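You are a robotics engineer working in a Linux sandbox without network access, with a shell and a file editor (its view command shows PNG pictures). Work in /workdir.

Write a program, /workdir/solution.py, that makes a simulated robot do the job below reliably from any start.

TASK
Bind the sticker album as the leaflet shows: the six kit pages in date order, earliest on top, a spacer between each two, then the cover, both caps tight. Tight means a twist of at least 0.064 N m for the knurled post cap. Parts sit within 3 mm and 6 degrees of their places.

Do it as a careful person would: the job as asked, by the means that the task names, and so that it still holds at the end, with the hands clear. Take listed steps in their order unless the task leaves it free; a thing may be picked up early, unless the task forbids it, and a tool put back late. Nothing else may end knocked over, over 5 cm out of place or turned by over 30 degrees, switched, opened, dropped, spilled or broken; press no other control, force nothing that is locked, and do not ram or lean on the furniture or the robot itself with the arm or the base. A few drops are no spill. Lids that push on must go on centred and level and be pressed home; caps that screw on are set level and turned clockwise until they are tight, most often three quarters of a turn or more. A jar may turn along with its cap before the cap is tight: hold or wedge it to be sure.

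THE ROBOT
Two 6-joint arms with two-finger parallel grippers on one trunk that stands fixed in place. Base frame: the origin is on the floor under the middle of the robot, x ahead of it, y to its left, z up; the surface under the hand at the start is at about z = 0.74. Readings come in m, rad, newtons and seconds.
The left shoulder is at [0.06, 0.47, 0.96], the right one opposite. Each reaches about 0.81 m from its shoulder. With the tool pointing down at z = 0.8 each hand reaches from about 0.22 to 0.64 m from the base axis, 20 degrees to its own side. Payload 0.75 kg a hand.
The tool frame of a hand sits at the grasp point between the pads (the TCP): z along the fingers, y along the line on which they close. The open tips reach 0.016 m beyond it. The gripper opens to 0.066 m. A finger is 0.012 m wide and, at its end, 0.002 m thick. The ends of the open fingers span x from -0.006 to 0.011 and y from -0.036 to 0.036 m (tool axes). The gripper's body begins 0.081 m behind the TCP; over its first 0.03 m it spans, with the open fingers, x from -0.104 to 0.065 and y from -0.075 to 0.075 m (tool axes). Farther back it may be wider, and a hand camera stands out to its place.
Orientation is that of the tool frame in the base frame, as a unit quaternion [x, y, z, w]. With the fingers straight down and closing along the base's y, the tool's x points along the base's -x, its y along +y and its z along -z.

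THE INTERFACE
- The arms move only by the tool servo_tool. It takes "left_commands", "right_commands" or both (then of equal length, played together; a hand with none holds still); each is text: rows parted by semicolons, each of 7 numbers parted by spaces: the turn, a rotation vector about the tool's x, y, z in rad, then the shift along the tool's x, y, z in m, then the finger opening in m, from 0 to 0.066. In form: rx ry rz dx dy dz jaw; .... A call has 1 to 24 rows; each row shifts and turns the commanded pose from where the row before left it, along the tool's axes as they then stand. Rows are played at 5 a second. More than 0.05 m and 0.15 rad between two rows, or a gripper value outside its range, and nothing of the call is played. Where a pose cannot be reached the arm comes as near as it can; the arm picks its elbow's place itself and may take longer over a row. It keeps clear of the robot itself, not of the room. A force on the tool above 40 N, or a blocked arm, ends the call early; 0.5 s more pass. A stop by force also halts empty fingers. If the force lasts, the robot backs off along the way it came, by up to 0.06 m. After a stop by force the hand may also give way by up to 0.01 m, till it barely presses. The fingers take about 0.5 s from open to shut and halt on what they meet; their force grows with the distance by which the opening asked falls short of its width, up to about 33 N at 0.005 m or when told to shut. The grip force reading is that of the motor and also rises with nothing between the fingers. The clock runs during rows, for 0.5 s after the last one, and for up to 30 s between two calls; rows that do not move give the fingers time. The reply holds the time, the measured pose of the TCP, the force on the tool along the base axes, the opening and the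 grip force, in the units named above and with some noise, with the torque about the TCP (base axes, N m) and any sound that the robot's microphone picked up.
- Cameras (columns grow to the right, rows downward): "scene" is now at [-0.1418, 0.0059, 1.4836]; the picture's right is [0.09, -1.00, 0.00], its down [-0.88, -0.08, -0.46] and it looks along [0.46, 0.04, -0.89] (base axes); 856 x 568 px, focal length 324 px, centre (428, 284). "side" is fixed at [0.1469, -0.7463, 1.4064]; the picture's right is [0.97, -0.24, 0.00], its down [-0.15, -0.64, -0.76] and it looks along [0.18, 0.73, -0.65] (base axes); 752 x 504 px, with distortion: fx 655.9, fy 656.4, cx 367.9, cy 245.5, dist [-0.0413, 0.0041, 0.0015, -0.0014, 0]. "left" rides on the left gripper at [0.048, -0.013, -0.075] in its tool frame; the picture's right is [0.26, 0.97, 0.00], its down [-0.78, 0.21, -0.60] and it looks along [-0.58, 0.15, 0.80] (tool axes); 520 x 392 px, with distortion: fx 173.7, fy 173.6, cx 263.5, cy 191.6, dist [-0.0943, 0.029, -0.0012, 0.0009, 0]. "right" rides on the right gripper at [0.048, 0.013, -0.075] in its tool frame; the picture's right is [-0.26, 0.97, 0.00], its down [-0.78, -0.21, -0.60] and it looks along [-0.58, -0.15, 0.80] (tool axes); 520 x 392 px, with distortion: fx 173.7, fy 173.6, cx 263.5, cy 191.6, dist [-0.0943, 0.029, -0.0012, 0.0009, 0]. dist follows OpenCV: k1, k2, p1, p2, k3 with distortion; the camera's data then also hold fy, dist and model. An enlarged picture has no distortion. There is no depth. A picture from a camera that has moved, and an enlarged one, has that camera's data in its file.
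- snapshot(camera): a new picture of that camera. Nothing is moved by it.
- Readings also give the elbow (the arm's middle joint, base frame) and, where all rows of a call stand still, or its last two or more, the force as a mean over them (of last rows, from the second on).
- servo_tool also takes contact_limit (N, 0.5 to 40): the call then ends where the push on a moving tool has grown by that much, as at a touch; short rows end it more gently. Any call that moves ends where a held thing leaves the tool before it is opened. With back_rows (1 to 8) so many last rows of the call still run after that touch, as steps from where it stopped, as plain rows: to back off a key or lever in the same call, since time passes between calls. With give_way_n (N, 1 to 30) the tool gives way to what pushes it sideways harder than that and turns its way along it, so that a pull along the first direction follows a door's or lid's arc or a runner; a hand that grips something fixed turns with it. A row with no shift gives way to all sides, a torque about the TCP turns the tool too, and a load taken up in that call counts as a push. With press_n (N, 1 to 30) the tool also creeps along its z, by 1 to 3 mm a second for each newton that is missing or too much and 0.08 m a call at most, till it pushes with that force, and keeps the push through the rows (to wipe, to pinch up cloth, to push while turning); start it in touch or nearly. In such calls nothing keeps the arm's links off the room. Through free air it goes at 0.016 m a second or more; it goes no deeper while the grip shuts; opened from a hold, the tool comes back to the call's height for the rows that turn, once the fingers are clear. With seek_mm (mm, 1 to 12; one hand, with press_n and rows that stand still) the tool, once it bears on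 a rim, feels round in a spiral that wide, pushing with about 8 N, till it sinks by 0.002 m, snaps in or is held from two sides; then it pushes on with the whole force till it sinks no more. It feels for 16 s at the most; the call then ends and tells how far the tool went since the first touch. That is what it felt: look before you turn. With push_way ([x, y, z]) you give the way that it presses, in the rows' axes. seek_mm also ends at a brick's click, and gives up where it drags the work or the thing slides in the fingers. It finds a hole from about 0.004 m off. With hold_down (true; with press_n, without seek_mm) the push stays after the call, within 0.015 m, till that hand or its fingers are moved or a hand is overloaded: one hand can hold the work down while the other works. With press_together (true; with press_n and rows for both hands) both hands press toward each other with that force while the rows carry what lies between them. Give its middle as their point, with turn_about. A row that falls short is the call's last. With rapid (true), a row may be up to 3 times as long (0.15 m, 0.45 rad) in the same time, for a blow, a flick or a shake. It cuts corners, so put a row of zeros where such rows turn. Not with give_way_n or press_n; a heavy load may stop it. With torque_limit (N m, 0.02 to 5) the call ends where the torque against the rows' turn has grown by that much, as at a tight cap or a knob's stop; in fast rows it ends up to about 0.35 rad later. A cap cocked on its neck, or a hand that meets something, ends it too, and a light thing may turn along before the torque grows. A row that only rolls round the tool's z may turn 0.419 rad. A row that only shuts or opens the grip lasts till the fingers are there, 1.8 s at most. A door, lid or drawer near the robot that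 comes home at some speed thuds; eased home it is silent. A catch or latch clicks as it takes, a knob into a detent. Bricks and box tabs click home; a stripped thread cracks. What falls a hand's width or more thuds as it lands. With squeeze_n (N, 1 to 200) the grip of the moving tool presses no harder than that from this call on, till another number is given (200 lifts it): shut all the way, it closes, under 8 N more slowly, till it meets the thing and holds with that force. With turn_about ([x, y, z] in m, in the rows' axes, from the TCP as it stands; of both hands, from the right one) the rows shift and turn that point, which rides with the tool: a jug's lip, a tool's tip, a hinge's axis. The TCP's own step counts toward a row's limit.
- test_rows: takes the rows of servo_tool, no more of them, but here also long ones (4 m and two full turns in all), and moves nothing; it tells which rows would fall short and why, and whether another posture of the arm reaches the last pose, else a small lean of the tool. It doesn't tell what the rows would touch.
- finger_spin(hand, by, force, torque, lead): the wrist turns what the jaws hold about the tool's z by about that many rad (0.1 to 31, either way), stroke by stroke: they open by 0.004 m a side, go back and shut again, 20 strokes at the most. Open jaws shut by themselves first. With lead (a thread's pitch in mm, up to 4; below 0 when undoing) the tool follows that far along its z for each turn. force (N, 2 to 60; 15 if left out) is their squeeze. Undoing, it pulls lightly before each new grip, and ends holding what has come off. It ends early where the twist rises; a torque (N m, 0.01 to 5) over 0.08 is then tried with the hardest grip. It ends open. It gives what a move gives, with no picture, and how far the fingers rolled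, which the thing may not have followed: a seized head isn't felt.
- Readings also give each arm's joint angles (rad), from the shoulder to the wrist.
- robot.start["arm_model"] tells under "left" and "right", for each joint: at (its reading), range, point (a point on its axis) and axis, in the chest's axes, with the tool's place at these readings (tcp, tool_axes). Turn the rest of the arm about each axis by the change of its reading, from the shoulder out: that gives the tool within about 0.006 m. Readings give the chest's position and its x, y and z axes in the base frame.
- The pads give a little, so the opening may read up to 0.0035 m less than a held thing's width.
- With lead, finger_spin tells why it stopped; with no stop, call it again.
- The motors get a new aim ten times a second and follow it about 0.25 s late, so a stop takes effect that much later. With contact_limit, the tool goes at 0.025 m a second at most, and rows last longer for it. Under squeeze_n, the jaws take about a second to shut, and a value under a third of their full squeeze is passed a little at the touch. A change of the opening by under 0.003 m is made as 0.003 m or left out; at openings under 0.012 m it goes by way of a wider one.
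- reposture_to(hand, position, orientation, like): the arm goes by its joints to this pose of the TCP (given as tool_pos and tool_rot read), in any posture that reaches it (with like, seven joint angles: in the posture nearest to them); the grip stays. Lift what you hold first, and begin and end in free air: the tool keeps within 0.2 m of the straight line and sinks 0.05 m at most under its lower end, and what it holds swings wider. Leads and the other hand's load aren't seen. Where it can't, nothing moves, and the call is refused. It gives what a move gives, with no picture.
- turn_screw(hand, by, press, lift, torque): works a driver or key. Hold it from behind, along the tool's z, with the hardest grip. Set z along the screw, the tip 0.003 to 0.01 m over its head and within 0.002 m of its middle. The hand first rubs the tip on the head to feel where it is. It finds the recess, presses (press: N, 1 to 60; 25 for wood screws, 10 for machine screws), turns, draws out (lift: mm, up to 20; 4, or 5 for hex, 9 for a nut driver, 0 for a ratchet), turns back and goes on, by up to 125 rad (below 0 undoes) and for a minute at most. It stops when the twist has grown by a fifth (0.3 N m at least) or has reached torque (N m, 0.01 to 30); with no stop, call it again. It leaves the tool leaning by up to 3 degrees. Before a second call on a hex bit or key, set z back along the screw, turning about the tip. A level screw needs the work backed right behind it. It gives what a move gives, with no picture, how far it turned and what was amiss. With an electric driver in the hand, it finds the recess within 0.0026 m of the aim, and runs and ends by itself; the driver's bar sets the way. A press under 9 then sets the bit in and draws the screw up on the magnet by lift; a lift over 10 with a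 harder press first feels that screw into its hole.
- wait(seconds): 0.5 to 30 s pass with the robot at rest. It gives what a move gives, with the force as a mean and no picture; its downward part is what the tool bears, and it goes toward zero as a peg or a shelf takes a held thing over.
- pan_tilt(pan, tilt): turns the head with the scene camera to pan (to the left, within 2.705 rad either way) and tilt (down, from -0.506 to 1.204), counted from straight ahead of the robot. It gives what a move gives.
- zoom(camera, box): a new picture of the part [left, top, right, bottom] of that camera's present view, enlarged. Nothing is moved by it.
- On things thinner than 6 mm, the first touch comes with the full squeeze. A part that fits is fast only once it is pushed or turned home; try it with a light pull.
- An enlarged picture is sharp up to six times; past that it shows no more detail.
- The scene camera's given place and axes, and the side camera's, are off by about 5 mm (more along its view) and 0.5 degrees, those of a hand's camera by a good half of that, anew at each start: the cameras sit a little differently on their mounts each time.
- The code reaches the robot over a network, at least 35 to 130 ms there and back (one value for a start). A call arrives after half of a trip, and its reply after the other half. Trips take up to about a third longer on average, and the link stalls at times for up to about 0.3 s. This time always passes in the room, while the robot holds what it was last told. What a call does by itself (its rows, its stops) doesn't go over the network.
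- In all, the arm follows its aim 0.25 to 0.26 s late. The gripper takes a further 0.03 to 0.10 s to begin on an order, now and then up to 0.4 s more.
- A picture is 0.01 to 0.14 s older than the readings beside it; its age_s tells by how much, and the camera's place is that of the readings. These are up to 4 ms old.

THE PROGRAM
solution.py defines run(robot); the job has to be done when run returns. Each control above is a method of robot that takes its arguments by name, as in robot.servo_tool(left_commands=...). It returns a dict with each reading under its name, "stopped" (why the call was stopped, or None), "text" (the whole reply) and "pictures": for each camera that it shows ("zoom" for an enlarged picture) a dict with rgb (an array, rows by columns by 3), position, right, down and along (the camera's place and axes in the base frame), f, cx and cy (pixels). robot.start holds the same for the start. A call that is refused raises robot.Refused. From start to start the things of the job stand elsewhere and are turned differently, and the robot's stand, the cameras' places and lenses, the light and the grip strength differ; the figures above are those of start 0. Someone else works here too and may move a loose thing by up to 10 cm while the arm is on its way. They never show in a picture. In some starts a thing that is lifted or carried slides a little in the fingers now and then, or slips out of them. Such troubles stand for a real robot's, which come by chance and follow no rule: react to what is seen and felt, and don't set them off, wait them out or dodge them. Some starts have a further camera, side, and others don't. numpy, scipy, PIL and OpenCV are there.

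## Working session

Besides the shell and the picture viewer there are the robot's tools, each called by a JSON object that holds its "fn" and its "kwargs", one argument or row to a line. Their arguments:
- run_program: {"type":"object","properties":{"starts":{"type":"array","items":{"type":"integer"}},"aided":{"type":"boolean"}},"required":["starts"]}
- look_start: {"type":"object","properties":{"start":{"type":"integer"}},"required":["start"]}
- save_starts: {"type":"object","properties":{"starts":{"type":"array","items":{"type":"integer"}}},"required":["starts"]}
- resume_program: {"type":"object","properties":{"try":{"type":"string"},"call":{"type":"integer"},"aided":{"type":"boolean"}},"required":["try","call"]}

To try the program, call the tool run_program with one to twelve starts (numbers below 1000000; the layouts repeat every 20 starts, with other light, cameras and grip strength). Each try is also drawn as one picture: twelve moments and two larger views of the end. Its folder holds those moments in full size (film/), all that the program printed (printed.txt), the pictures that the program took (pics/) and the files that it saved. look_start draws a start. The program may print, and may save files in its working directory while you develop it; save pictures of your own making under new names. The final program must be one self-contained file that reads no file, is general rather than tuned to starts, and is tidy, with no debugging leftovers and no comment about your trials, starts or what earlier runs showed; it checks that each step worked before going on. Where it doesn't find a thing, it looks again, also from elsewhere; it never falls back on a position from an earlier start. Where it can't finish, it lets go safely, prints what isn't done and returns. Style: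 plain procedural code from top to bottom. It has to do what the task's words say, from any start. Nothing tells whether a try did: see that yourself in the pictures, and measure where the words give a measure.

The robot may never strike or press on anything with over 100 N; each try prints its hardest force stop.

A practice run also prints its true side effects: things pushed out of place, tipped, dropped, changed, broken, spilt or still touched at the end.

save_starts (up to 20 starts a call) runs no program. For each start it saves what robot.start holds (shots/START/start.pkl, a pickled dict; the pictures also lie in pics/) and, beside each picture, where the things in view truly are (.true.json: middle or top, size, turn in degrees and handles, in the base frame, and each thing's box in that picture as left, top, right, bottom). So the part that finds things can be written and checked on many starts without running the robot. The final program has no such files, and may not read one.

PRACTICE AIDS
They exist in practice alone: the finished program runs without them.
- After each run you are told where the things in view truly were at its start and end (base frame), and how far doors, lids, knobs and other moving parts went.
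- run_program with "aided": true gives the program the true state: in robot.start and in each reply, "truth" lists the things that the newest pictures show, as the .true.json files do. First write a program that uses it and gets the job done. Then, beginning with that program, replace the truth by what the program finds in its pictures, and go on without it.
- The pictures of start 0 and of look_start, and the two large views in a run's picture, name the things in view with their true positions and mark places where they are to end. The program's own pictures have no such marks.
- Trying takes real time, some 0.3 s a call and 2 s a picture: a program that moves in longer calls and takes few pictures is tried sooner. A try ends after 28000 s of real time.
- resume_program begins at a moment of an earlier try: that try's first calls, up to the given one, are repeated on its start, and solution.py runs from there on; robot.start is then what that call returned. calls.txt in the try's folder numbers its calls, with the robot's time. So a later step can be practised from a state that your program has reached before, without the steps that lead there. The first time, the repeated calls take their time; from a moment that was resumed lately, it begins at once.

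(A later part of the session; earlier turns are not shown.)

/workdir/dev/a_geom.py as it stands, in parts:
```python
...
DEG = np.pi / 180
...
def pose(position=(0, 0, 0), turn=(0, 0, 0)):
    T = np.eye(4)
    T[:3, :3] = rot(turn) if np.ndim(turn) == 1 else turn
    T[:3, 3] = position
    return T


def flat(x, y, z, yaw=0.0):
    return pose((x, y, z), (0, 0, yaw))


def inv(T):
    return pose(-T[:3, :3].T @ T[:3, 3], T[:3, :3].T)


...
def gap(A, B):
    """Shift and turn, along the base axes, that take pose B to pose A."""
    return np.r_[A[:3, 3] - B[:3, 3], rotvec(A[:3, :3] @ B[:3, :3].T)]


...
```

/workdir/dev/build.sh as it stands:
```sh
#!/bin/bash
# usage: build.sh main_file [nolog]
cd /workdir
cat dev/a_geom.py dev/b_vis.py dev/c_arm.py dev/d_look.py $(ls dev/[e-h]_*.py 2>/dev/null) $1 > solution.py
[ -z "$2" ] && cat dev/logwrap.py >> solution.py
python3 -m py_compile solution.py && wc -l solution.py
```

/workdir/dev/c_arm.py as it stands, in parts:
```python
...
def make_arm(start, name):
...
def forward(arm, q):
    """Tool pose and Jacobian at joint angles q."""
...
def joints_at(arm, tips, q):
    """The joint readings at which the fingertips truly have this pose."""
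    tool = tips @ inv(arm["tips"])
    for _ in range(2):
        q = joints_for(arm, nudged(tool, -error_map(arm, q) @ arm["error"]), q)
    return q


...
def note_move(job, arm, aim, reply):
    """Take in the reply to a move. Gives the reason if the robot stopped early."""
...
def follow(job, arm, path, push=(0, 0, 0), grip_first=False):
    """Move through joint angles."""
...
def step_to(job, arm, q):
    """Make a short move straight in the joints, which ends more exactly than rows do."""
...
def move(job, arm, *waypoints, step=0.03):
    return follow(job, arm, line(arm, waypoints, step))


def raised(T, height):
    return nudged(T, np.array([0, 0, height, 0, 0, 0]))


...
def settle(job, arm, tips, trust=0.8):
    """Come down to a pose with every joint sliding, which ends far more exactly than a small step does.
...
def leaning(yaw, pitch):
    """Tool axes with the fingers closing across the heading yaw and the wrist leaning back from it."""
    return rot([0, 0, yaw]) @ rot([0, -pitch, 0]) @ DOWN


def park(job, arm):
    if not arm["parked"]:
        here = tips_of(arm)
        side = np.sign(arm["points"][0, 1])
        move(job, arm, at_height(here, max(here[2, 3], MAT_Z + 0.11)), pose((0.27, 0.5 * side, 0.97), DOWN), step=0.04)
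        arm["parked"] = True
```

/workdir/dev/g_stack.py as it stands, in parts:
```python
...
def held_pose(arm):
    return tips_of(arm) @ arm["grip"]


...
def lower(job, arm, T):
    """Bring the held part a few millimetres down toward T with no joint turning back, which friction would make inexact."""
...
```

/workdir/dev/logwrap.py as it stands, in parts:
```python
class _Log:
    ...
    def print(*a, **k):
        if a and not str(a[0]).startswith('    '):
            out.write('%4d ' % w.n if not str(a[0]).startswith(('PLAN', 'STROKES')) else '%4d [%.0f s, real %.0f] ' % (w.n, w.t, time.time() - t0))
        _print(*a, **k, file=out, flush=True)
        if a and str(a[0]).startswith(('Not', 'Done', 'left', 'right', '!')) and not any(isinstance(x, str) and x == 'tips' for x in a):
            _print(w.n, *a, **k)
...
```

```bash
cd /workdir; cat > dev/exp13.py <<'EOF'

def run(robot):
    np.set_printoptions(suppress=True, precision=1, linewidth=200)
    start = robot.start
    job = {"robot": robot, "arms": [make_arm(start, name) for name in ("left", "right")], "bound": {}, "parts": {}, "risers": []}
    for arm in job["arms"]:
        park(job, arm)
        step_to(job, arm, arm["q"])
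    arm = job["arms"][0]
    def rest():
        note_move(job, arm, arm["aim"], robot.wait(seconds=0.5))
    for x, pitch, gx in ((0.625, 48, 0), (0.545, 27, 0.085)):
        tips = pose((x, 0.036, 0.812), leaning(0, pitch * DEG))
        arm["grip"] = inv(tips) @ flat(x + gx, 0.036, 0.812)
        goal = tips @ arm["grip"]
        move(job, arm, raised(tips, 0.03))
        settle(job, arm, tips); settle(job, arm, tips, 0.5)
        q = joints_at(arm, tips, arm["q"])
        print("!d", "%.3f" % (0.6058 * np.cos(q[2] / 2)))
        sinking = q - joints_at(arm, raised(tips, 0.010), q)
        way = np.where(abs(sinking) > 0.002, np.sign(sinking), [1, 1, -1, 1, -1, 1])
        back = sinking + way * [0.010, 0.012, 0.014, 0.020, 0.020, 0.020]
        climb = forward(arm, q)[1][2]
        back[1] -= max(0.011 + climb @ back, 0.0) / climb[1]
        for mode, k in (("rows", 1), ("repost", 1), ("repost", 2), ("repost", 0.6)):
            Q, P, P2 = [], [], []
            for n in range(10):
                lifted = arm["q"].copy()
                lifted[1] = min(lifted[1], q[1] - k * back[1])
                if mode == "repost":
                    follow(job, arm, [lifted, q - k * back, q - k * back])
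                    step_to(job, arm, q)
                else:
                    follow(job, arm, [lifted] + [q - k * back * s for s in (1, 1, 0.66, 0.33, 0)])
                    rest()
                Q.append((arm["q"] - q) * 1e3)
                P.append(gap(held_pose(arm), goal)[:3] * 1e3)
                if k == 1:
                    T = raised(held_pose(arm), -0.007)
                    if mode == "repost":
                        lower(job, arm, T)
                    else:
                        old = globals()["step_to"]
                        globals()["step_to"] = lambda job, arm, qq: follow(job, arm, [arm["q"] + (qq - arm["q"]) * s for s in (.25, .5, .75, 1)])
                        lower(job, arm, T)
                        globals()["step_to"] = old
                        rest()
                    P2.append(gap(held_pose(arm), T)[:3] * 1e3)
            print("!", mode, k, "sd q", np.std(Q, 0), "p", np.mean(P, 0), "sd", np.std(P, 0).round(2).tolist(), np.array(Q)[:, 1].round(),
                  *(("tap", np.mean(P2, 0), np.std(P2, 0).round(2).tolist()) if P2 else ()))
EOF
dev/build.sh dev/exp13.py
```

```text
1569 solution.py
```

{"fn": "run_program", "kwargs": {
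  "starts": [18],
  "aided": true
}}

```text
start 18: the program ran to its end; ended at 365 s after 320 calls; force stops 0; side effects: none; picture: runs/027_start18/film.png
truly, at the start (base frame, m): green winter kit page middle [0.541, 0.3, 0.759], turned -90.0 degrees; spacer strip middle [0.39, 0.38, 0.758], turned -90.0 degrees; purple moon kit page middle [0.541, -0.14, 0.759], turned -90.0 degrees; spacer strip middle [0.39, 0.29, 0.758], turned -90.0 degrees; orange pumpkin kit page middle [0.541, 0.124, 0.759], turned -90.0 degrees; spacer strip middle [0.39, 0.2, 0.758], turned -90.0 degrees; brown acorn kit page middle [0.541, 0.388, 0.759], turned -90.0 degrees; spacer strip middle [0.39, -0.13, 0.758], turned -90.0 degrees; blue school kit page middle [0.541, -0.228, 0.759], turned -90.0 degrees; spacer strip middle [0.39, -0.22, 0.758], turned -90.0 degrees; red apple kit page middle [0.541, 0.212, 0.759], turned -90.0 degrees; album front cover middle [0.547, -0.052, 0.757], turned -90.0 degrees; knurled post cap middle [0.385, 0.071, 0.756], turned 90.0 degrees; knurled post cap middle [0.385, 0.001, 0.756], turned 90.0 degrees; album board middle [0.49, 0.08, 0.748], turned -90.0 degrees; album back cover middle [0.54, 0.036, 0.769], turned -90.0 degrees
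truly, at the end (base frame, m): green winter kit page middle [0.541, 0.3, 0.759], turned -90.0 degrees; spacer strip middle [0.39, 0.38, 0.758], turned -90.0 degrees; purple moon kit page middle [0.541, -0.14, 0.759], turned -90.0 degrees; spacer strip middle [0.39, 0.29, 0.758], turned -90.0 degrees; orange pumpkin kit page middle [0.541, 0.124, 0.759], turned -90.0 degrees; spacer strip middle [0.39, 0.2, 0.758], turned -90.0 degrees; brown acorn kit page middle [0.541, 0.388, 0.759], turned -90.0 degrees; spacer strip middle [0.39, -0.13, 0.758], turned -90.0 degrees; blue school kit page middle [0.541, -0.228, 0.759], turned -90.0 degrees; spacer strip middle [0.39, -0.22, 0.758], turned -90.0 degrees; red apple kit page middle [0.541, 0.212, 0.759], turned -90.0 degrees; album front cover middle [0.547, -0.052, 0.757], turned -90.0 degrees; knurled post cap middle [0.385, 0.071, 0.756], turned 90.0 degrees; knurled post cap middle [0.385, 0.001, 0.756], turned 90.0 degrees; album back cover middle [0.54, 0.036, 0.769], turned -90.0 degrees; album board middle [0.49, 0.08, 0.748], turned -90.0 degrees
13 !d 0.580
53 ! rows 1 sd q [ 1.7  8.2 17.1  5.1  5.9  8.4] p [ 1.2 -0.5  1.2] sd [1.45, 0.75, 1.66] [  7.   5.   6.  17.   6.  -4.   5.   6. -13.  -8.] tap [ 0.5 -1.1  1.2] [0.32, 0.42, 0.84]
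103 ! repost 1 sd q [0.4 3.5 8.9 3.8 4.2 4.9] p [ 0.1  0.1 -0.9] sd [0.57, 0.76, 1.51] [ 5. -3.  6. -2. -0. -0. -0. -1. -7. -0.] tap [-0.1 -0.7 -0.2] [0.53, 0.52, 1.21]
133 ! repost 2 sd q [0.5 4.1 5.2 3.3 3.6 3.8] p [ 0.3 -0.8 -1. ] sd [0.52, 0.8, 2.6] [ 2. -3.  7. -4. -3. -2. -1. -1.  0.  9.]
163 ! repost 0.6 sd q [0.7 3.7 7.7 4.1 5.8 4.3] p [ 0.1  0.  -1.2] sd [0.91, 1.07, 3.33] [-9. -1.  1. -3. -2. -2.  3.  2.  2.  4.]
170 !d 0.567
210 ! rows 1 sd q [ 1.6  5.4 10.   2.2  4.6  2.4] p [-0.4  0.9 -0.9] sd [1.25, 0.75, 1.45] [  3.   7.   1.   9.  -2.  -1.   7. -11.   3.  -2.] tap [-1.5  1.1 -2. ] [0.79, 0.56, 1.8]
260 ! repost 1 sd q [0.8 3.3 5.7 2.8 5.3 2. ] p [-0.1  0.8 -1. ] sd [0.51, 0.36, 1.56] [ 1.  3.  3. -2. -3.  7. -1. -1. -1. -5.] tap [-0.6  0.7 -1.4] [0.5, 0.77, 1.91]
290 ! repost 2 sd q [0.7 3.1 5.5 2.8 4.1 2.8] p [-0.4  0.9 -1.9] sd [0.36, 0.42, 1.34] [ 5.  5.  2. -2.  3. -0.  6.  3. -3.  6.]
320 ! repost 0.6 sd q [0.8 2.6 4.7 2.9 4.1 2.5] p [0.3 0.5 0.4] sd [0.45, 0.72, 1.84] [ 2.  3.  1.  0. -3. -1. -3. -3. -6.  2.]
```

```bash
cd /workdir; awk '$1>=72 && $1<=122' runs/026_start18/debug.txt | grep -v "cap score\|cover \[" | cut -c1-170; cat dev/pic.py
```

```text
  72 [85 s, real 180] PLAN spacer 0 left cost 18.4 x -3 pitch 48 direct yaws -20 -0 d 585
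  74   look left 0.68 True 0 (0, [(187, 131), (185, 131)]) moved [-0.6  0.9  0.6 -0.1 -0.   0.1] sd [0.06 0.06 0.06 0.02 0.03 0.02]
  78   look left 0.59 False 0 (0, [(104, 89), (146, 89)]) moved [-0.1 -0.1 -0.5 -0.2 -0.1 -0.2] sd [0.09 0.06 0.05 0.02 0.04 0.04]
  79   lying spacer 0 0.89 [ 0.  -0.   0.  -0.1 -0.3  0.1]
  79   over [ 0.  -2.  18.4 -0.7 -0.  -0.3]
  80   sunk [-0.8  0.4 -1.3 -0.1 -0.3  0.3] extra 0.0 [-1.6  6.3  2.3]
  81   width 55.6
  83   look left 0.49 False 0 (0, [(70, 47), (107, 55)]) moved [-0.2  0.4  0.  -0.   0.1 -0.1] sd [0.17 0.12 0.07 0.02 0.06 0.05]
  84   grip 0.49 [-0.5  0.1  2.  -3.4 -6.9 -0. ]
  85   sunk [-1.6  1.2 -1.9  0.3 -0.   0.2] extra 0.0 [-1.3  6.2  2.5]
  90 [115 s, real 235] PLAN spacer 0 left cost 18.0 x -3 pitch 48 direct yaws -20 -0 d 585
  92   look left 0.68 False 0 (0, [(177, 125), (186, 136)]) moved [-0.1  0.2  0.3  0.1  0.2  0.1] sd [0.05 0.06 0.06 0.02 0.03 0.02]
  96   look left 0.62 False 0 (0, [(99, 85), (148, 96)]) moved [-0.1 -0.4 -0.2 -0.1 -0.2 -0. ] sd [0.09 0.06 0.04 0.02 0.04 0.03]
  97   lying spacer 0 0.89 [-0.1  0.1 -0.  -0.1 -0.3  0.1]
  97   over [-0.2  0.5 15.7  0.3 -0.1 -0. ]
  98   sunk [-0.2  0.4 -1.6  0.3 -0.2 -0.2] extra 0.0 [-1.9  6.9  2.3]
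  99   width 55.4
 101   look left 0.45 False 0 (0, [(63, 38), (102, 49)]) moved [ 0.4  0.1 -0.  -0.1 -0.1 -0. ] sd [0.16 0.12 0.06 0.03 0.07 0.06]
 102   grip 0.47 [ 0.5  0.2  1.7 -2.  -7.1 -0.1]
 103   sunk [-0.2 -1.   0.2  0.2 -0.3  0.2] extra 0.0 [-2.6  5.8  2.4]
 108 [144 s, real 286] PLAN spacer 0 left cost 18.1 x -3 pitch 48 direct yaws -19 -0 d 585
 110   look left 0.70 False 0 (0, [(180, 130), (179, 132)]) moved [-0.2  0.1 -0.1  0.1  0.1  0.1] sd [0.05 0.06 0.06 0.02 0.03 0.02]
 114   look left 0.53 False 0 (0, [(99, 88), (147, 81)]) moved [ 0.   0.   0.2 -0.1  0.  -0.2] sd [0.09 0.06 0.04 0.02 0.05 0.04]
 115   lying spacer 0 0.89 [ 0.   0.  -0.  -0.  -0.2  0.1]
 115   over [ 0.2  0.5 15.8  0.1 -0.2 -0.1]
 117   sunk [-1.4  0.3 -0.8  0.2  0.2 -0.1] extra 1.1 [-2.   5.1  2.4]
 118   width 55.6
 120   look left 0.44 False 8 (0, [(68, 43), (103, 48)]) moved [-0.1  0.1 -0.1  0.  -0.   0. ] sd [0.18 0.12 0.07 0.03 0.07 0.06]
 121   grip 0.89 [ 0.1 -0.1  0.2 -0.4 -0.2  0.1]
"""pic.py RUN calls(comma) [scale]: the pictures taken at these calls"""
import sys; sys.path.insert(0,'/workdir/dev'); import replay,util
F=replay.Fake(sys.argv[1]); cs=[int(x) for x in sys.argv[2].split(',')]
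fs=[F.files[min(k for k in F.files if k>=c)] for c in cs]; print([f.split('/')[-1] for f in fs])
util.sheet(fs,min(len(fs),3),'tmp/a.png',float(sys.argv[3]) if len(sys.argv)>3 else 1)
```

```bash
cd /workdir && wc -l dev/*.py | tail -50 && cat dev/build.sh && cat dev/a_geom.py dev/b_vis.py
```

```text
    27 dev/an14.py
    17 dev/an15.py
    15 dev/an16.py
    15 dev/an17.py
    13 dev/an18.py
    26 dev/an19.py
    58 dev/an2.py
    22 dev/an20.py
    27 dev/an3.py
    41 dev/an4.py
    26 dev/an5.py
    12 dev/an6.py
    22 dev/an7.py
    31 dev/an8.py
    14 dev/an9.py
   250 dev/b_vis.py
   225 dev/c_arm.py
    15 dev/cap_plan_test.py
   241 dev/d_look.py
   120 dev/e_hand.py
    33 dev/exp1.py
    69 dev/exp10.py
    72 dev/exp11.py
    70 dev/exp12.py
    50 dev/exp13.py
    30 dev/exp2.py
    27 dev/exp3.py
    16 dev/exp4.py
    88 dev/exp5.py
    38 dev/exp6.py
    37 dev/exp7.py
    48 dev/exp8.py
    50 dev/exp9.py
   128 dev/f_plan.py
    56 dev/fit0.py
   279 dev/g_stack.py
   135 dev/h_caps.py
    25 dev/kin.py
    44 dev/logwrap.py
    74 dev/main.py
    15 dev/o1.py
    35 dev/o2.py
     5 dev/pic.py
    23 dev/plan_test.py
    18 dev/relook.py
    55 dev/replay.py
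    20 dev/state.py
     7 dev/tr.py
    41 dev/util.py
  2981 total
#!/bin/bash
# usage: build.sh main_file [nolog]
cd /workdir
cat dev/a_geom.py dev/b_vis.py dev/c_arm.py dev/d_look.py $(ls dev/[e-h]_*.py 2>/dev/null) $1 > solution.py
[ -z "$2" ] && cat dev/logwrap.py >> solution.py
python3 -m py_compile solution.py && wc -l solution.py
"""Bind the sticker album: pages and spacers onto the posts, then the cover, then both caps.

Poses are 4 x 4 matrices in the base frame, lengths are in metres. The frame of a flat part
lies on its underside, midway between its two holes, with x toward the hinge end.
"""
import cv2
import numpy as np
from scipy.ndimage import gaussian_filter1d
from scipy.optimize import linear_sum_assignment, nnls
from scipy.spatial.transform import Rotation

MM = 0.001
DEG = np.pi / 180

# The kit: each page's date (month, day), colour and the place of its index tab.
PAGES = {
    "red": ((8, 29), (190, 55, 52), 23.3 * MM),
    "blue": ((9, 5), (50, 92, 185), 14.0 * MM),
    "brown": ((9, 26), (115, 75, 45), 4.6 * MM),
    "orange": ((10, 17), (230, 128, 42), -4.6 * MM),
    "purple": ((10, 24), (122, 72, 165), -14.0 * MM),
    "green": ((12, 5), (72, 150, 70), -23.3 * MM),
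}
WHITE, BLACK, MAT, WOOD, YELLOW = (230, 226, 220), (60, 58, 60), (68, 86, 114), (195, 165, 115), (235, 190, 50)
PANELS = [(-41.0, -16.8, -23.9, 23.9), (-76.2, -46.7, -22.2, 22.2),
          (-110.15, -80.7, -22.2, 22.2), (-144.25, -114.9, -22.2, 22.2)]
COVER_LABEL = (-50.1, -23.85, -23.05, 23.05)
FLOWERS = [(-70.5, 14.5, 9.0, 4.0), (-87.5, -12.5, 13.0, 6.5), (-122.5, 8.0, 19.5, 9.5)]
STOPS = [(-161, -137, 29.5, 35.9), (-161, -137, -35.9, -29.5), (-21, 3, 29.5, 35.9), (-21, 3, -35.9, -29.5),
         (-177.3, -169.6, -20, 20), (11.4, 18.4, -20, 20)]
MAT_Z = 0.749                    # top of the board
MAT_HALF = (0.160, 0.360)
JIG_ON_MAT = (0.129, -0.044)     # where the stops put the middle between the posts
LEAFLET_X = 0.190                # the leaflet's foot, from the middle of the mat
HOLE_Y = 19 * MM
POST_TOP = 40 * MM               # above the board
RISER = 8 * MM
CAP_RADIUS, CAP_HEIGHT = 8 * MM, 13.5 * MM


# ---------------------------------------------------------------- poses

def rot(vector):
    return Rotation.from_rotvec(vector).as_matrix()


def rotvec(matrix):
    return Rotation.from_matrix(matrix[:3, :3]).as_rotvec()


def pose(position=(0, 0, 0), turn=(0, 0, 0)):
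    T = np.eye(4)
    T[:3, :3] = rot(turn) if np.ndim(turn) == 1 else turn
    T[:3, 3] = position
    return T


def flat(x, y, z, yaw=0.0):
    return pose((x, y, z), (0, 0, yaw))


def inv(T):
    return pose(-T[:3, :3].T @ T[:3, 3], T[:3, :3].T)


def apply(T, points):
    return np.asarray(points, float) @ T[:3, :3].T + T[:3, 3]


def yaw_of(T):
    return np.arctan2(T[1, 0], T[0, 0])


def tilt_of(T):
    return np.arccos(np.clip(T[2, 2], -1, 1))


def gap(A, B):
    """Shift and turn, along the base axes, that take pose B to pose A."""
    return np.r_[A[:3, 3] - B[:3, 3], rotvec(A[:3, :3] @ B[:3, :3].T)]


def nudged(T, step):
    return pose(T[:3, 3] + step[:3], rot(step[3:]) @ T[:3, :3])


def wrap(angle):
    return (angle + np.pi) % (2 * np.pi) - np.pi


class Unfinished(Exception):
    """The job can't be carried on."""


class Setback(Exception):
    """A step went wrong and has to be tried again."""


# ---------------------------------------------------------------- what the parts look like
# An edge is a row of: middle (3), half its length (3), the way across it (3), its sort.
# Brightness falls along the way across a white or wooden edge; a grid line is a bright ridge.

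WHITE_EDGE, WOOD_EDGE, GRID_LINE, ANY_EDGE = range(4)


def box_edges(box, z, sort, corner=0.0, piece=11.0):
    x0, x1, y0, y1 = box
    rows = []
    for axis, low, high, sides in ((0, x0, x1, (y0, y1)), (1, y0, y1, (x0, x1))):
        ends = np.linspace(low + corner, high - corner, max(1, round((high - low) / piece)) + 1)
        for a, b in zip(ends, ends[1:]):
            for side, way in zip(sides, (-1, 1)):
                row = np.zeros(10)
                row[[axis, 1 - axis, 2, 3 + axis]] = np.array([(a + b) / 2, side, z, 0.45 * (b - a)]) * MM
                row[7 - axis], row[9] = way, sort
                rows.append(row)
    return np.array(rows)


def ring_edges(y, z, radius, sort, angles):
    return np.array([np.r_[np.array([radius * c, y + radius * s, z, -0.7 * s, 0.7 * c, 0]) * MM, -c, -s, 0, sort]
                     for c, s in zip(np.cos(np.radians(angles)), np.sin(np.radians(angles)))])


def hole_edges(z, sort, angles=range(0, 360, 45)):
    return np.vstack([ring_edges(y / MM, z, 2.97, sort, angles) for y in (-HOLE_Y, HOLE_Y)])


def shaded_spacer_edges():
    """A spacer in the hand's shadow, seen from its -x side: top, near lower edge, and the holes' far lower rims."""
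    lower = box_edges((-10, 10, -28, 28), 0, ANY_EDGE, 0.5, 8.0)
    return np.vstack([box_edges((-10, 10, -28, 28), 3, ANY_EDGE, 0.5, 8.0), lower[lower[:, 6] < 0],
                      hole_edges(3, ANY_EDGE, range(0, 360, 30)), hole_edges(0, ANY_EDGE, (-25, 0, 25))])


def cap_edges():
    """A cap seen from its -x side: the upper rim and the near part of the lower rim."""
    return np.vstack([ring_edges(0, 12, 7.95, ANY_EDGE, range(0, 360, 15)), ring_edges(0, 0, 7.95, ANY_EDGE, range(120, 241, 10))])


def grid_edges():
    along_y = [[x, y, 0, 0, 0.0075, 0, 1, 0, 0, GRID_LINE]
               for x in np.linspace(-0.14, 0.14, 15) for y in np.linspace(-0.33, 0.33, 34)]
    along_x = [[x, y, 0, 0.0075, 0, 0, 0, 1, 0, GRID_LINE]
               for x in np.linspace(-0.13, 0.13, 14) for y in np.linspace(-0.34, 0.34, 35)]
    return np.array(along_y + along_x)


def moved_edges(T, edges):
    R = T[:3, :3].T
    return np.hstack([apply(T, edges[:, :3]), edges[:, 3:6] @ R, edges[:, 6:9] @ R, edges[:, 9:]])


EDGES = {
    "page": np.vstack([box_edges(panel, 4, WHITE_EDGE, 2.0) for panel in PANELS]),
    "cover": box_edges(COVER_LABEL, 3, WHITE_EDGE, 3.0, 5.0),
    "spacer": np.vstack([box_edges((-10, 10, -28, 28), 3, WHITE_EDGE, 0.5, 6.0), hole_edges(3, WHITE_EDGE)]),
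    "shaded spacer": shaded_spacer_edges(),
    "cap": cap_edges(),
    "board": np.vstack([grid_edges()] + [moved_edges(flat(*JIG_ON_MAT, 0), box_edges(stop, 2.5, WOOD_EDGE, 0.5, 12.0))
                                         for stop in STOPS]),
}
OUTLINE = {"page": (-167, 11, -28, 28, 4), "cover": (-155, 11, -29, 29, 3), "spacer": (-10, 10, -28, 28, 3),
           "back": (-169, 11, -29, 29, 3), "cap": (-8, 8, -8, 8, 14)}


def kind_of(name):
    return "page" if name in PAGES else name.split()[0]


def inside(box, x, y, margin=0.0):
    return (x > box[0] - margin) & (x < box[1] + margin) & (y > box[2] - margin) & (y < box[3] + margin)


def paint(name, x, y):
    """Colour of a part's top at places x, y (mm, its own frame); NaN where the part isn't."""
    kind = kind_of(name)
    colour = np.full(x.shape + (3,), np.nan, np.float32)
    if kind == "page":
        tab = PAGES[name][2] / MM
        colour[inside((-154, 11, -28, 28), x, y) | inside((-167, -153, tab - 4.5, tab + 4.5), x, y)] = PAGES[name][1]
        for panel in PANELS:
            colour[inside(panel, x, y)] = WHITE
    elif kind == "cover":
        colour[inside(OUTLINE[kind], x, y)] = BLACK
        colour[inside(COVER_LABEL, x, y)] = WHITE
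        for cx, cy, outer, inner in FLOWERS:
            radius = np.hypot(x - cx, y - cy)
            colour[(radius < outer) & (radius > inner)] = YELLOW
    elif kind == "spacer":
        colour[inside(OUTLINE[kind], x, y)] = WHITE
        colour[np.hypot(x, abs(y) - HOLE_Y / MM) < 3] = BLACK
    elif kind == "back":
        colour[inside(OUTLINE[kind], x, y)] = BLACK
        for stop in STOPS:
            colour[inside(stop, x, y)] = WOOD
    return colour


# ---------------------------------------------------------------- pictures

def view_of(picture):
    axes = np.array([picture["right"], picture["down"], picture["along"]], float).T
    u, _, vt = np.linalg.svd(axes)
    return {"rgb": picture["rgb"].astype(np.float32), "read": pose(picture["position"], u @ vt),
            "f": np.array([picture["f"], picture.get("fy", picture["f"])]),
            "c": np.array([picture["cx"], picture["cy"]]) - 0.5, "dist": picture.get("dist")}


def project(view, points):
    """Pixels of points given in the camera's frame; far outside the picture if behind it."""
    depth = np.maximum(points[..., 2], 1e-4)
    x, y = np.clip(points[..., 0] / depth, -9, 9), np.clip(points[..., 1] / depth, -9, 9)
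    if view["dist"] is not None:
        k1, k2, p1, p2, k3 = view["dist"]
        r = x * x + y * y
        g = 1 + r * (k1 + r * (k2 + r * k3))
        x, y = x * g + 2 * p1 * x * y + p2 * (r + 2 * x * x), y * g + p1 * (r + 2 * y * y) + 2 * p2 * x * y
    return np.stack([x, y], -1) * view["f"] + view["c"]


def in_picture(view, pixels, margin=1):
    height, width = view["rgb"].shape[:2]
    return inside((margin, width - 1 - margin, margin, height - 1 - margin), pixels[..., 0], pixels[..., 1])


def sample(image, pixels):
    table = np.clip(pixels, -1e4, 1e4).astype(np.float32).reshape(len(pixels), -1, 2)
    values = cv2.remap(image, table, None, cv2.INTER_LINEAR)
    return values.reshape(pixels.shape[:-1] + image.shape[2:])


def hidden(points, eye, blockers):
    """Which points the eye can't see because the top of one of the (kind, pose) blockers is in the way."""
    result = np.zeros(len(points), bool)
    for kind, T in blockers:
        local, origin = apply(inv(T), points) / MM, apply(inv(T), eye) / MM
        for z in (0, OUTLINE[kind][4]):
            share = (z - origin[2]) / np.minimum(local[:, 2] - origin[2], -1e-6)
            hit = origin + (local - origin) * share[:, None]
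            result |= (local[:, 2] < OUTLINE[kind][4] - 1) & (share > 0) & inside(OUTLINE[kind], hit[:, 0], hit[:, 1], 2.0)
    return result


def measure_edges(view, edges, reach):
    """Look for each edge (camera frame) within reach of where it is expected.

    Gives which edges were in view, which were found, their pixels, their normals and a sigma.
    """
    middle, half, across, sort = edges[:, :3], edges[:, 3:6], edges[:, 6:9], edges[:, 9]
    centre = project(view, middle)
    along = (project(view, middle + half) - project(view, middle - half)) / 2
    normal = along[:, ::-1] * [1, -1] / np.maximum(np.linalg.norm(along, axis=1), 1e-9)[:, None]
    scale = ((project(view, middle + across * MM) - centre) * normal).sum(1)
    normal, scale = normal * np.sign(scale)[:, None], abs(scale)
    grid = sort == GRID_LINE
    span = np.maximum(reach / MM * scale, 2.0)
    step = np.maximum(np.maximum(span / 13, 0.5), grid * 0.25 * scale)
    shown = in_picture(view, centre + along, 3) & in_picture(view, centre - along, 3) & (scale > np.where(grid, 0.45, 0.2))
    found, pixels = shown.copy(), centre.copy()
    if shown.any():
        ticks = np.arange(-20, 21)
        offsets = step[shown, None] * ticks
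        patch = sample(view["rgb"], centre[shown, None, None] + normal[shown, None, None] * offsets[..., None, None]
                       + along[shown, None, None] * np.linspace(-1, 1, 12)[:, None])
        level = np.choose(sort[shown, None, None].astype(int), [patch.min(3), patch[..., 0], patch.mean(3), 0]).mean(2) + 8
        change = np.linalg.norm(gaussian_filter1d(patch.mean(2), 1.4, axis=1, order=1, mode="nearest"), axis=2)
        fall = -gaussian_filter1d((level / 255) ** 1.8, 1.4, axis=1, order=1, mode="nearest")
        ridge = gaussian_filter1d(np.log(level), 1.2, axis=1) - gaussian_filter1d(np.log(level), 3.5, axis=1)
        matlike = ((patch[..., 2] > patch[..., 0] + 6) & (patch[..., 2] < 2.6 * patch[..., 0] + 10)).mean(2) > 0.9
        ridge[cv2.erode(matlike.astype(np.uint8), np.ones((1, 13))) == 0] = -1
        response = np.choose(sort[shown, None].astype(int), [fall, fall, ridge, change])
        peak = np.where(abs(offsets) <= span[shown, None], response, -1e9).argmax(1).clip(5, 35)
        rows = np.arange(len(peak))
        a, b, c = (response[rows, peak + k] for k in (-1, 0, 1))
        pixels[shown] += normal[shown] * (step[shown] * (peak - 20 + 0.5 * (a - c) / np.minimum(a - 2 * b + c, -1e-9)))[:, None]
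        before, after = level[rows, peak - 4], level[rows, peak + 4]
        falls = (before > 1.25 * after) & (before - after > 18)
        stands_out = (b > 0.004) & (np.minimum(a, c) > -1) & (abs(np.log(before / after)) < 0.12)
        clear = np.choose(sort[shown].astype(int), [falls, falls, stands_out, b > 2.0])
        found[shown] = clear & (b >= a) & (b >= c)
        shown[shown] = found[shown] | np.where(grid[shown], matlike[:, 14:27].all(1), (level.max(1) > 45) | (sort[shown] == ANY_EDGE))
    sigma = np.where(grid, np.hypot(0.35, 0.35 * scale), np.hypot(0.2, 0.1 * scale))
    return shown, found, pixels, normal, sigma, scale


def fit_edges(views, edges, T, spread, reaches, prior=None):
    """Refine T, the pose of a set of edges in the camera's frame.

    The pose is varied along its own axes, about its own origin; spread is the sigma of the prior
    pose in these six, or their covariance. Gives the pose, its covariance, and which edges were in view and which fitted.
    """
    prior = T if prior is None else prior
    stiffness = np.linalg.inv(spread) if np.ndim(spread) == 2 else np.diag(1 / np.asarray(spread) ** 2)
    for reach in reaches:
        seen = [measure_edges(view, moved_edges(T, edges), reach) for view in views]
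        for narrowing in (1.0, 0.6, 0.35, 0.2, 0.2):
            H, g = stiffness.copy(), np.zeros(6)
            off = inv(T) @ prior
            g += stiffness @ np.r_[off[:3, 3], rotvec(off)]
            fitted = np.zeros(len(edges), bool)
            for view, (_, found, pixels, normal, sigma, scale) in zip(views, seen):
                points = edges[found, :3]
                base = project(view, apply(T, points))
                miss = ((pixels[found] - base) * normal[found]).sum(1)
                shifts = [np.broadcast_to(e, points.shape) for e in np.eye(3)] + [np.cross(e, points) for e in np.eye(3)]
                J = np.stack([((project(view, apply(T, points + 1e-5 * s)) - base) * normal[found]).sum(1) / 1e-5
                              for s in shifts], 1)
                width = np.maximum(2 * sigma[found], narrowing * 0.5 * reach / MM * scale[found])
                weight = 1 / (1 + (miss / width) ** 2) ** 2 / sigma[found] ** 2
                H += J.T @ (J * weight[:, None])
                g += J.T @ (weight * miss)
                fitted[np.flatnonzero(found)[abs(miss) < 2.5 * sigma[found]]] = True
            step = np.linalg.solve(H, g)
            T = T @ pose(step[:3], step[3:])
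    return T, np.linalg.inv(H), np.any([s[0] for s in seen], 0), fitted


def colour_features(rgb):
    """Whiteness, red against green and yellow against blue."""
    r, g, b = np.moveaxis(rgb, -1, 0)
    return np.stack([rgb.min(-1), r - g, (r + g) / 2 - b], -1)


def search_colours(view, points, colours, T, spread, rounds=14):
    """Rough pose of coloured points in the camera's frame, by a random search that narrows round T."""
    image = cv2.GaussianBlur(view["rgb"], (0, 0), 1.5)
    image = np.dstack([colour_features(image), image.max(2)]).astype(np.float32)
    dark = 0.22 * np.percentile(image[..., 3], 90)
    wanted = colour_features(colours)
    chance = np.random.default_rng(0)
    mean, cover = np.zeros(6), np.diag(np.asarray(spread) ** 2)
    for number in range(rounds):
        steps = chance.multivariate_normal(mean, cover, 900 if number == 0 else 250)
        moved = points @ np.swapaxes(rot(steps[:, 3:]), 1, 2) + steps[:, None, :3]
        pixels = project(view, apply(T, moved))
        values = sample(image, pixels)
        weight = (in_picture(view, pixels) & (values[..., 3] > dark))[..., None].astype(np.float32)
        count = weight.sum(1, keepdims=True) + 1e-6
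        a = (values[..., :3] - (values[..., :3] * weight).sum(1, keepdims=True) / count) * weight
        b = (wanted - (wanted * weight).sum(1, keepdims=True) / count) * weight
        score = (a * b).sum((1, 2)) / np.sqrt((a * a).sum((1, 2)) * (b * b).sum((1, 2)) + 1e-6)
        score -= 0.003 * ((steps / spread) ** 2).sum(1)
        best = steps[np.argsort(-score)[:30]]
        mean, cover = best.mean(0), 1.5 * np.cov(best.T) + 0.1 * cover
    return T @ pose(mean[:3], mean[3:]), score.max()
```

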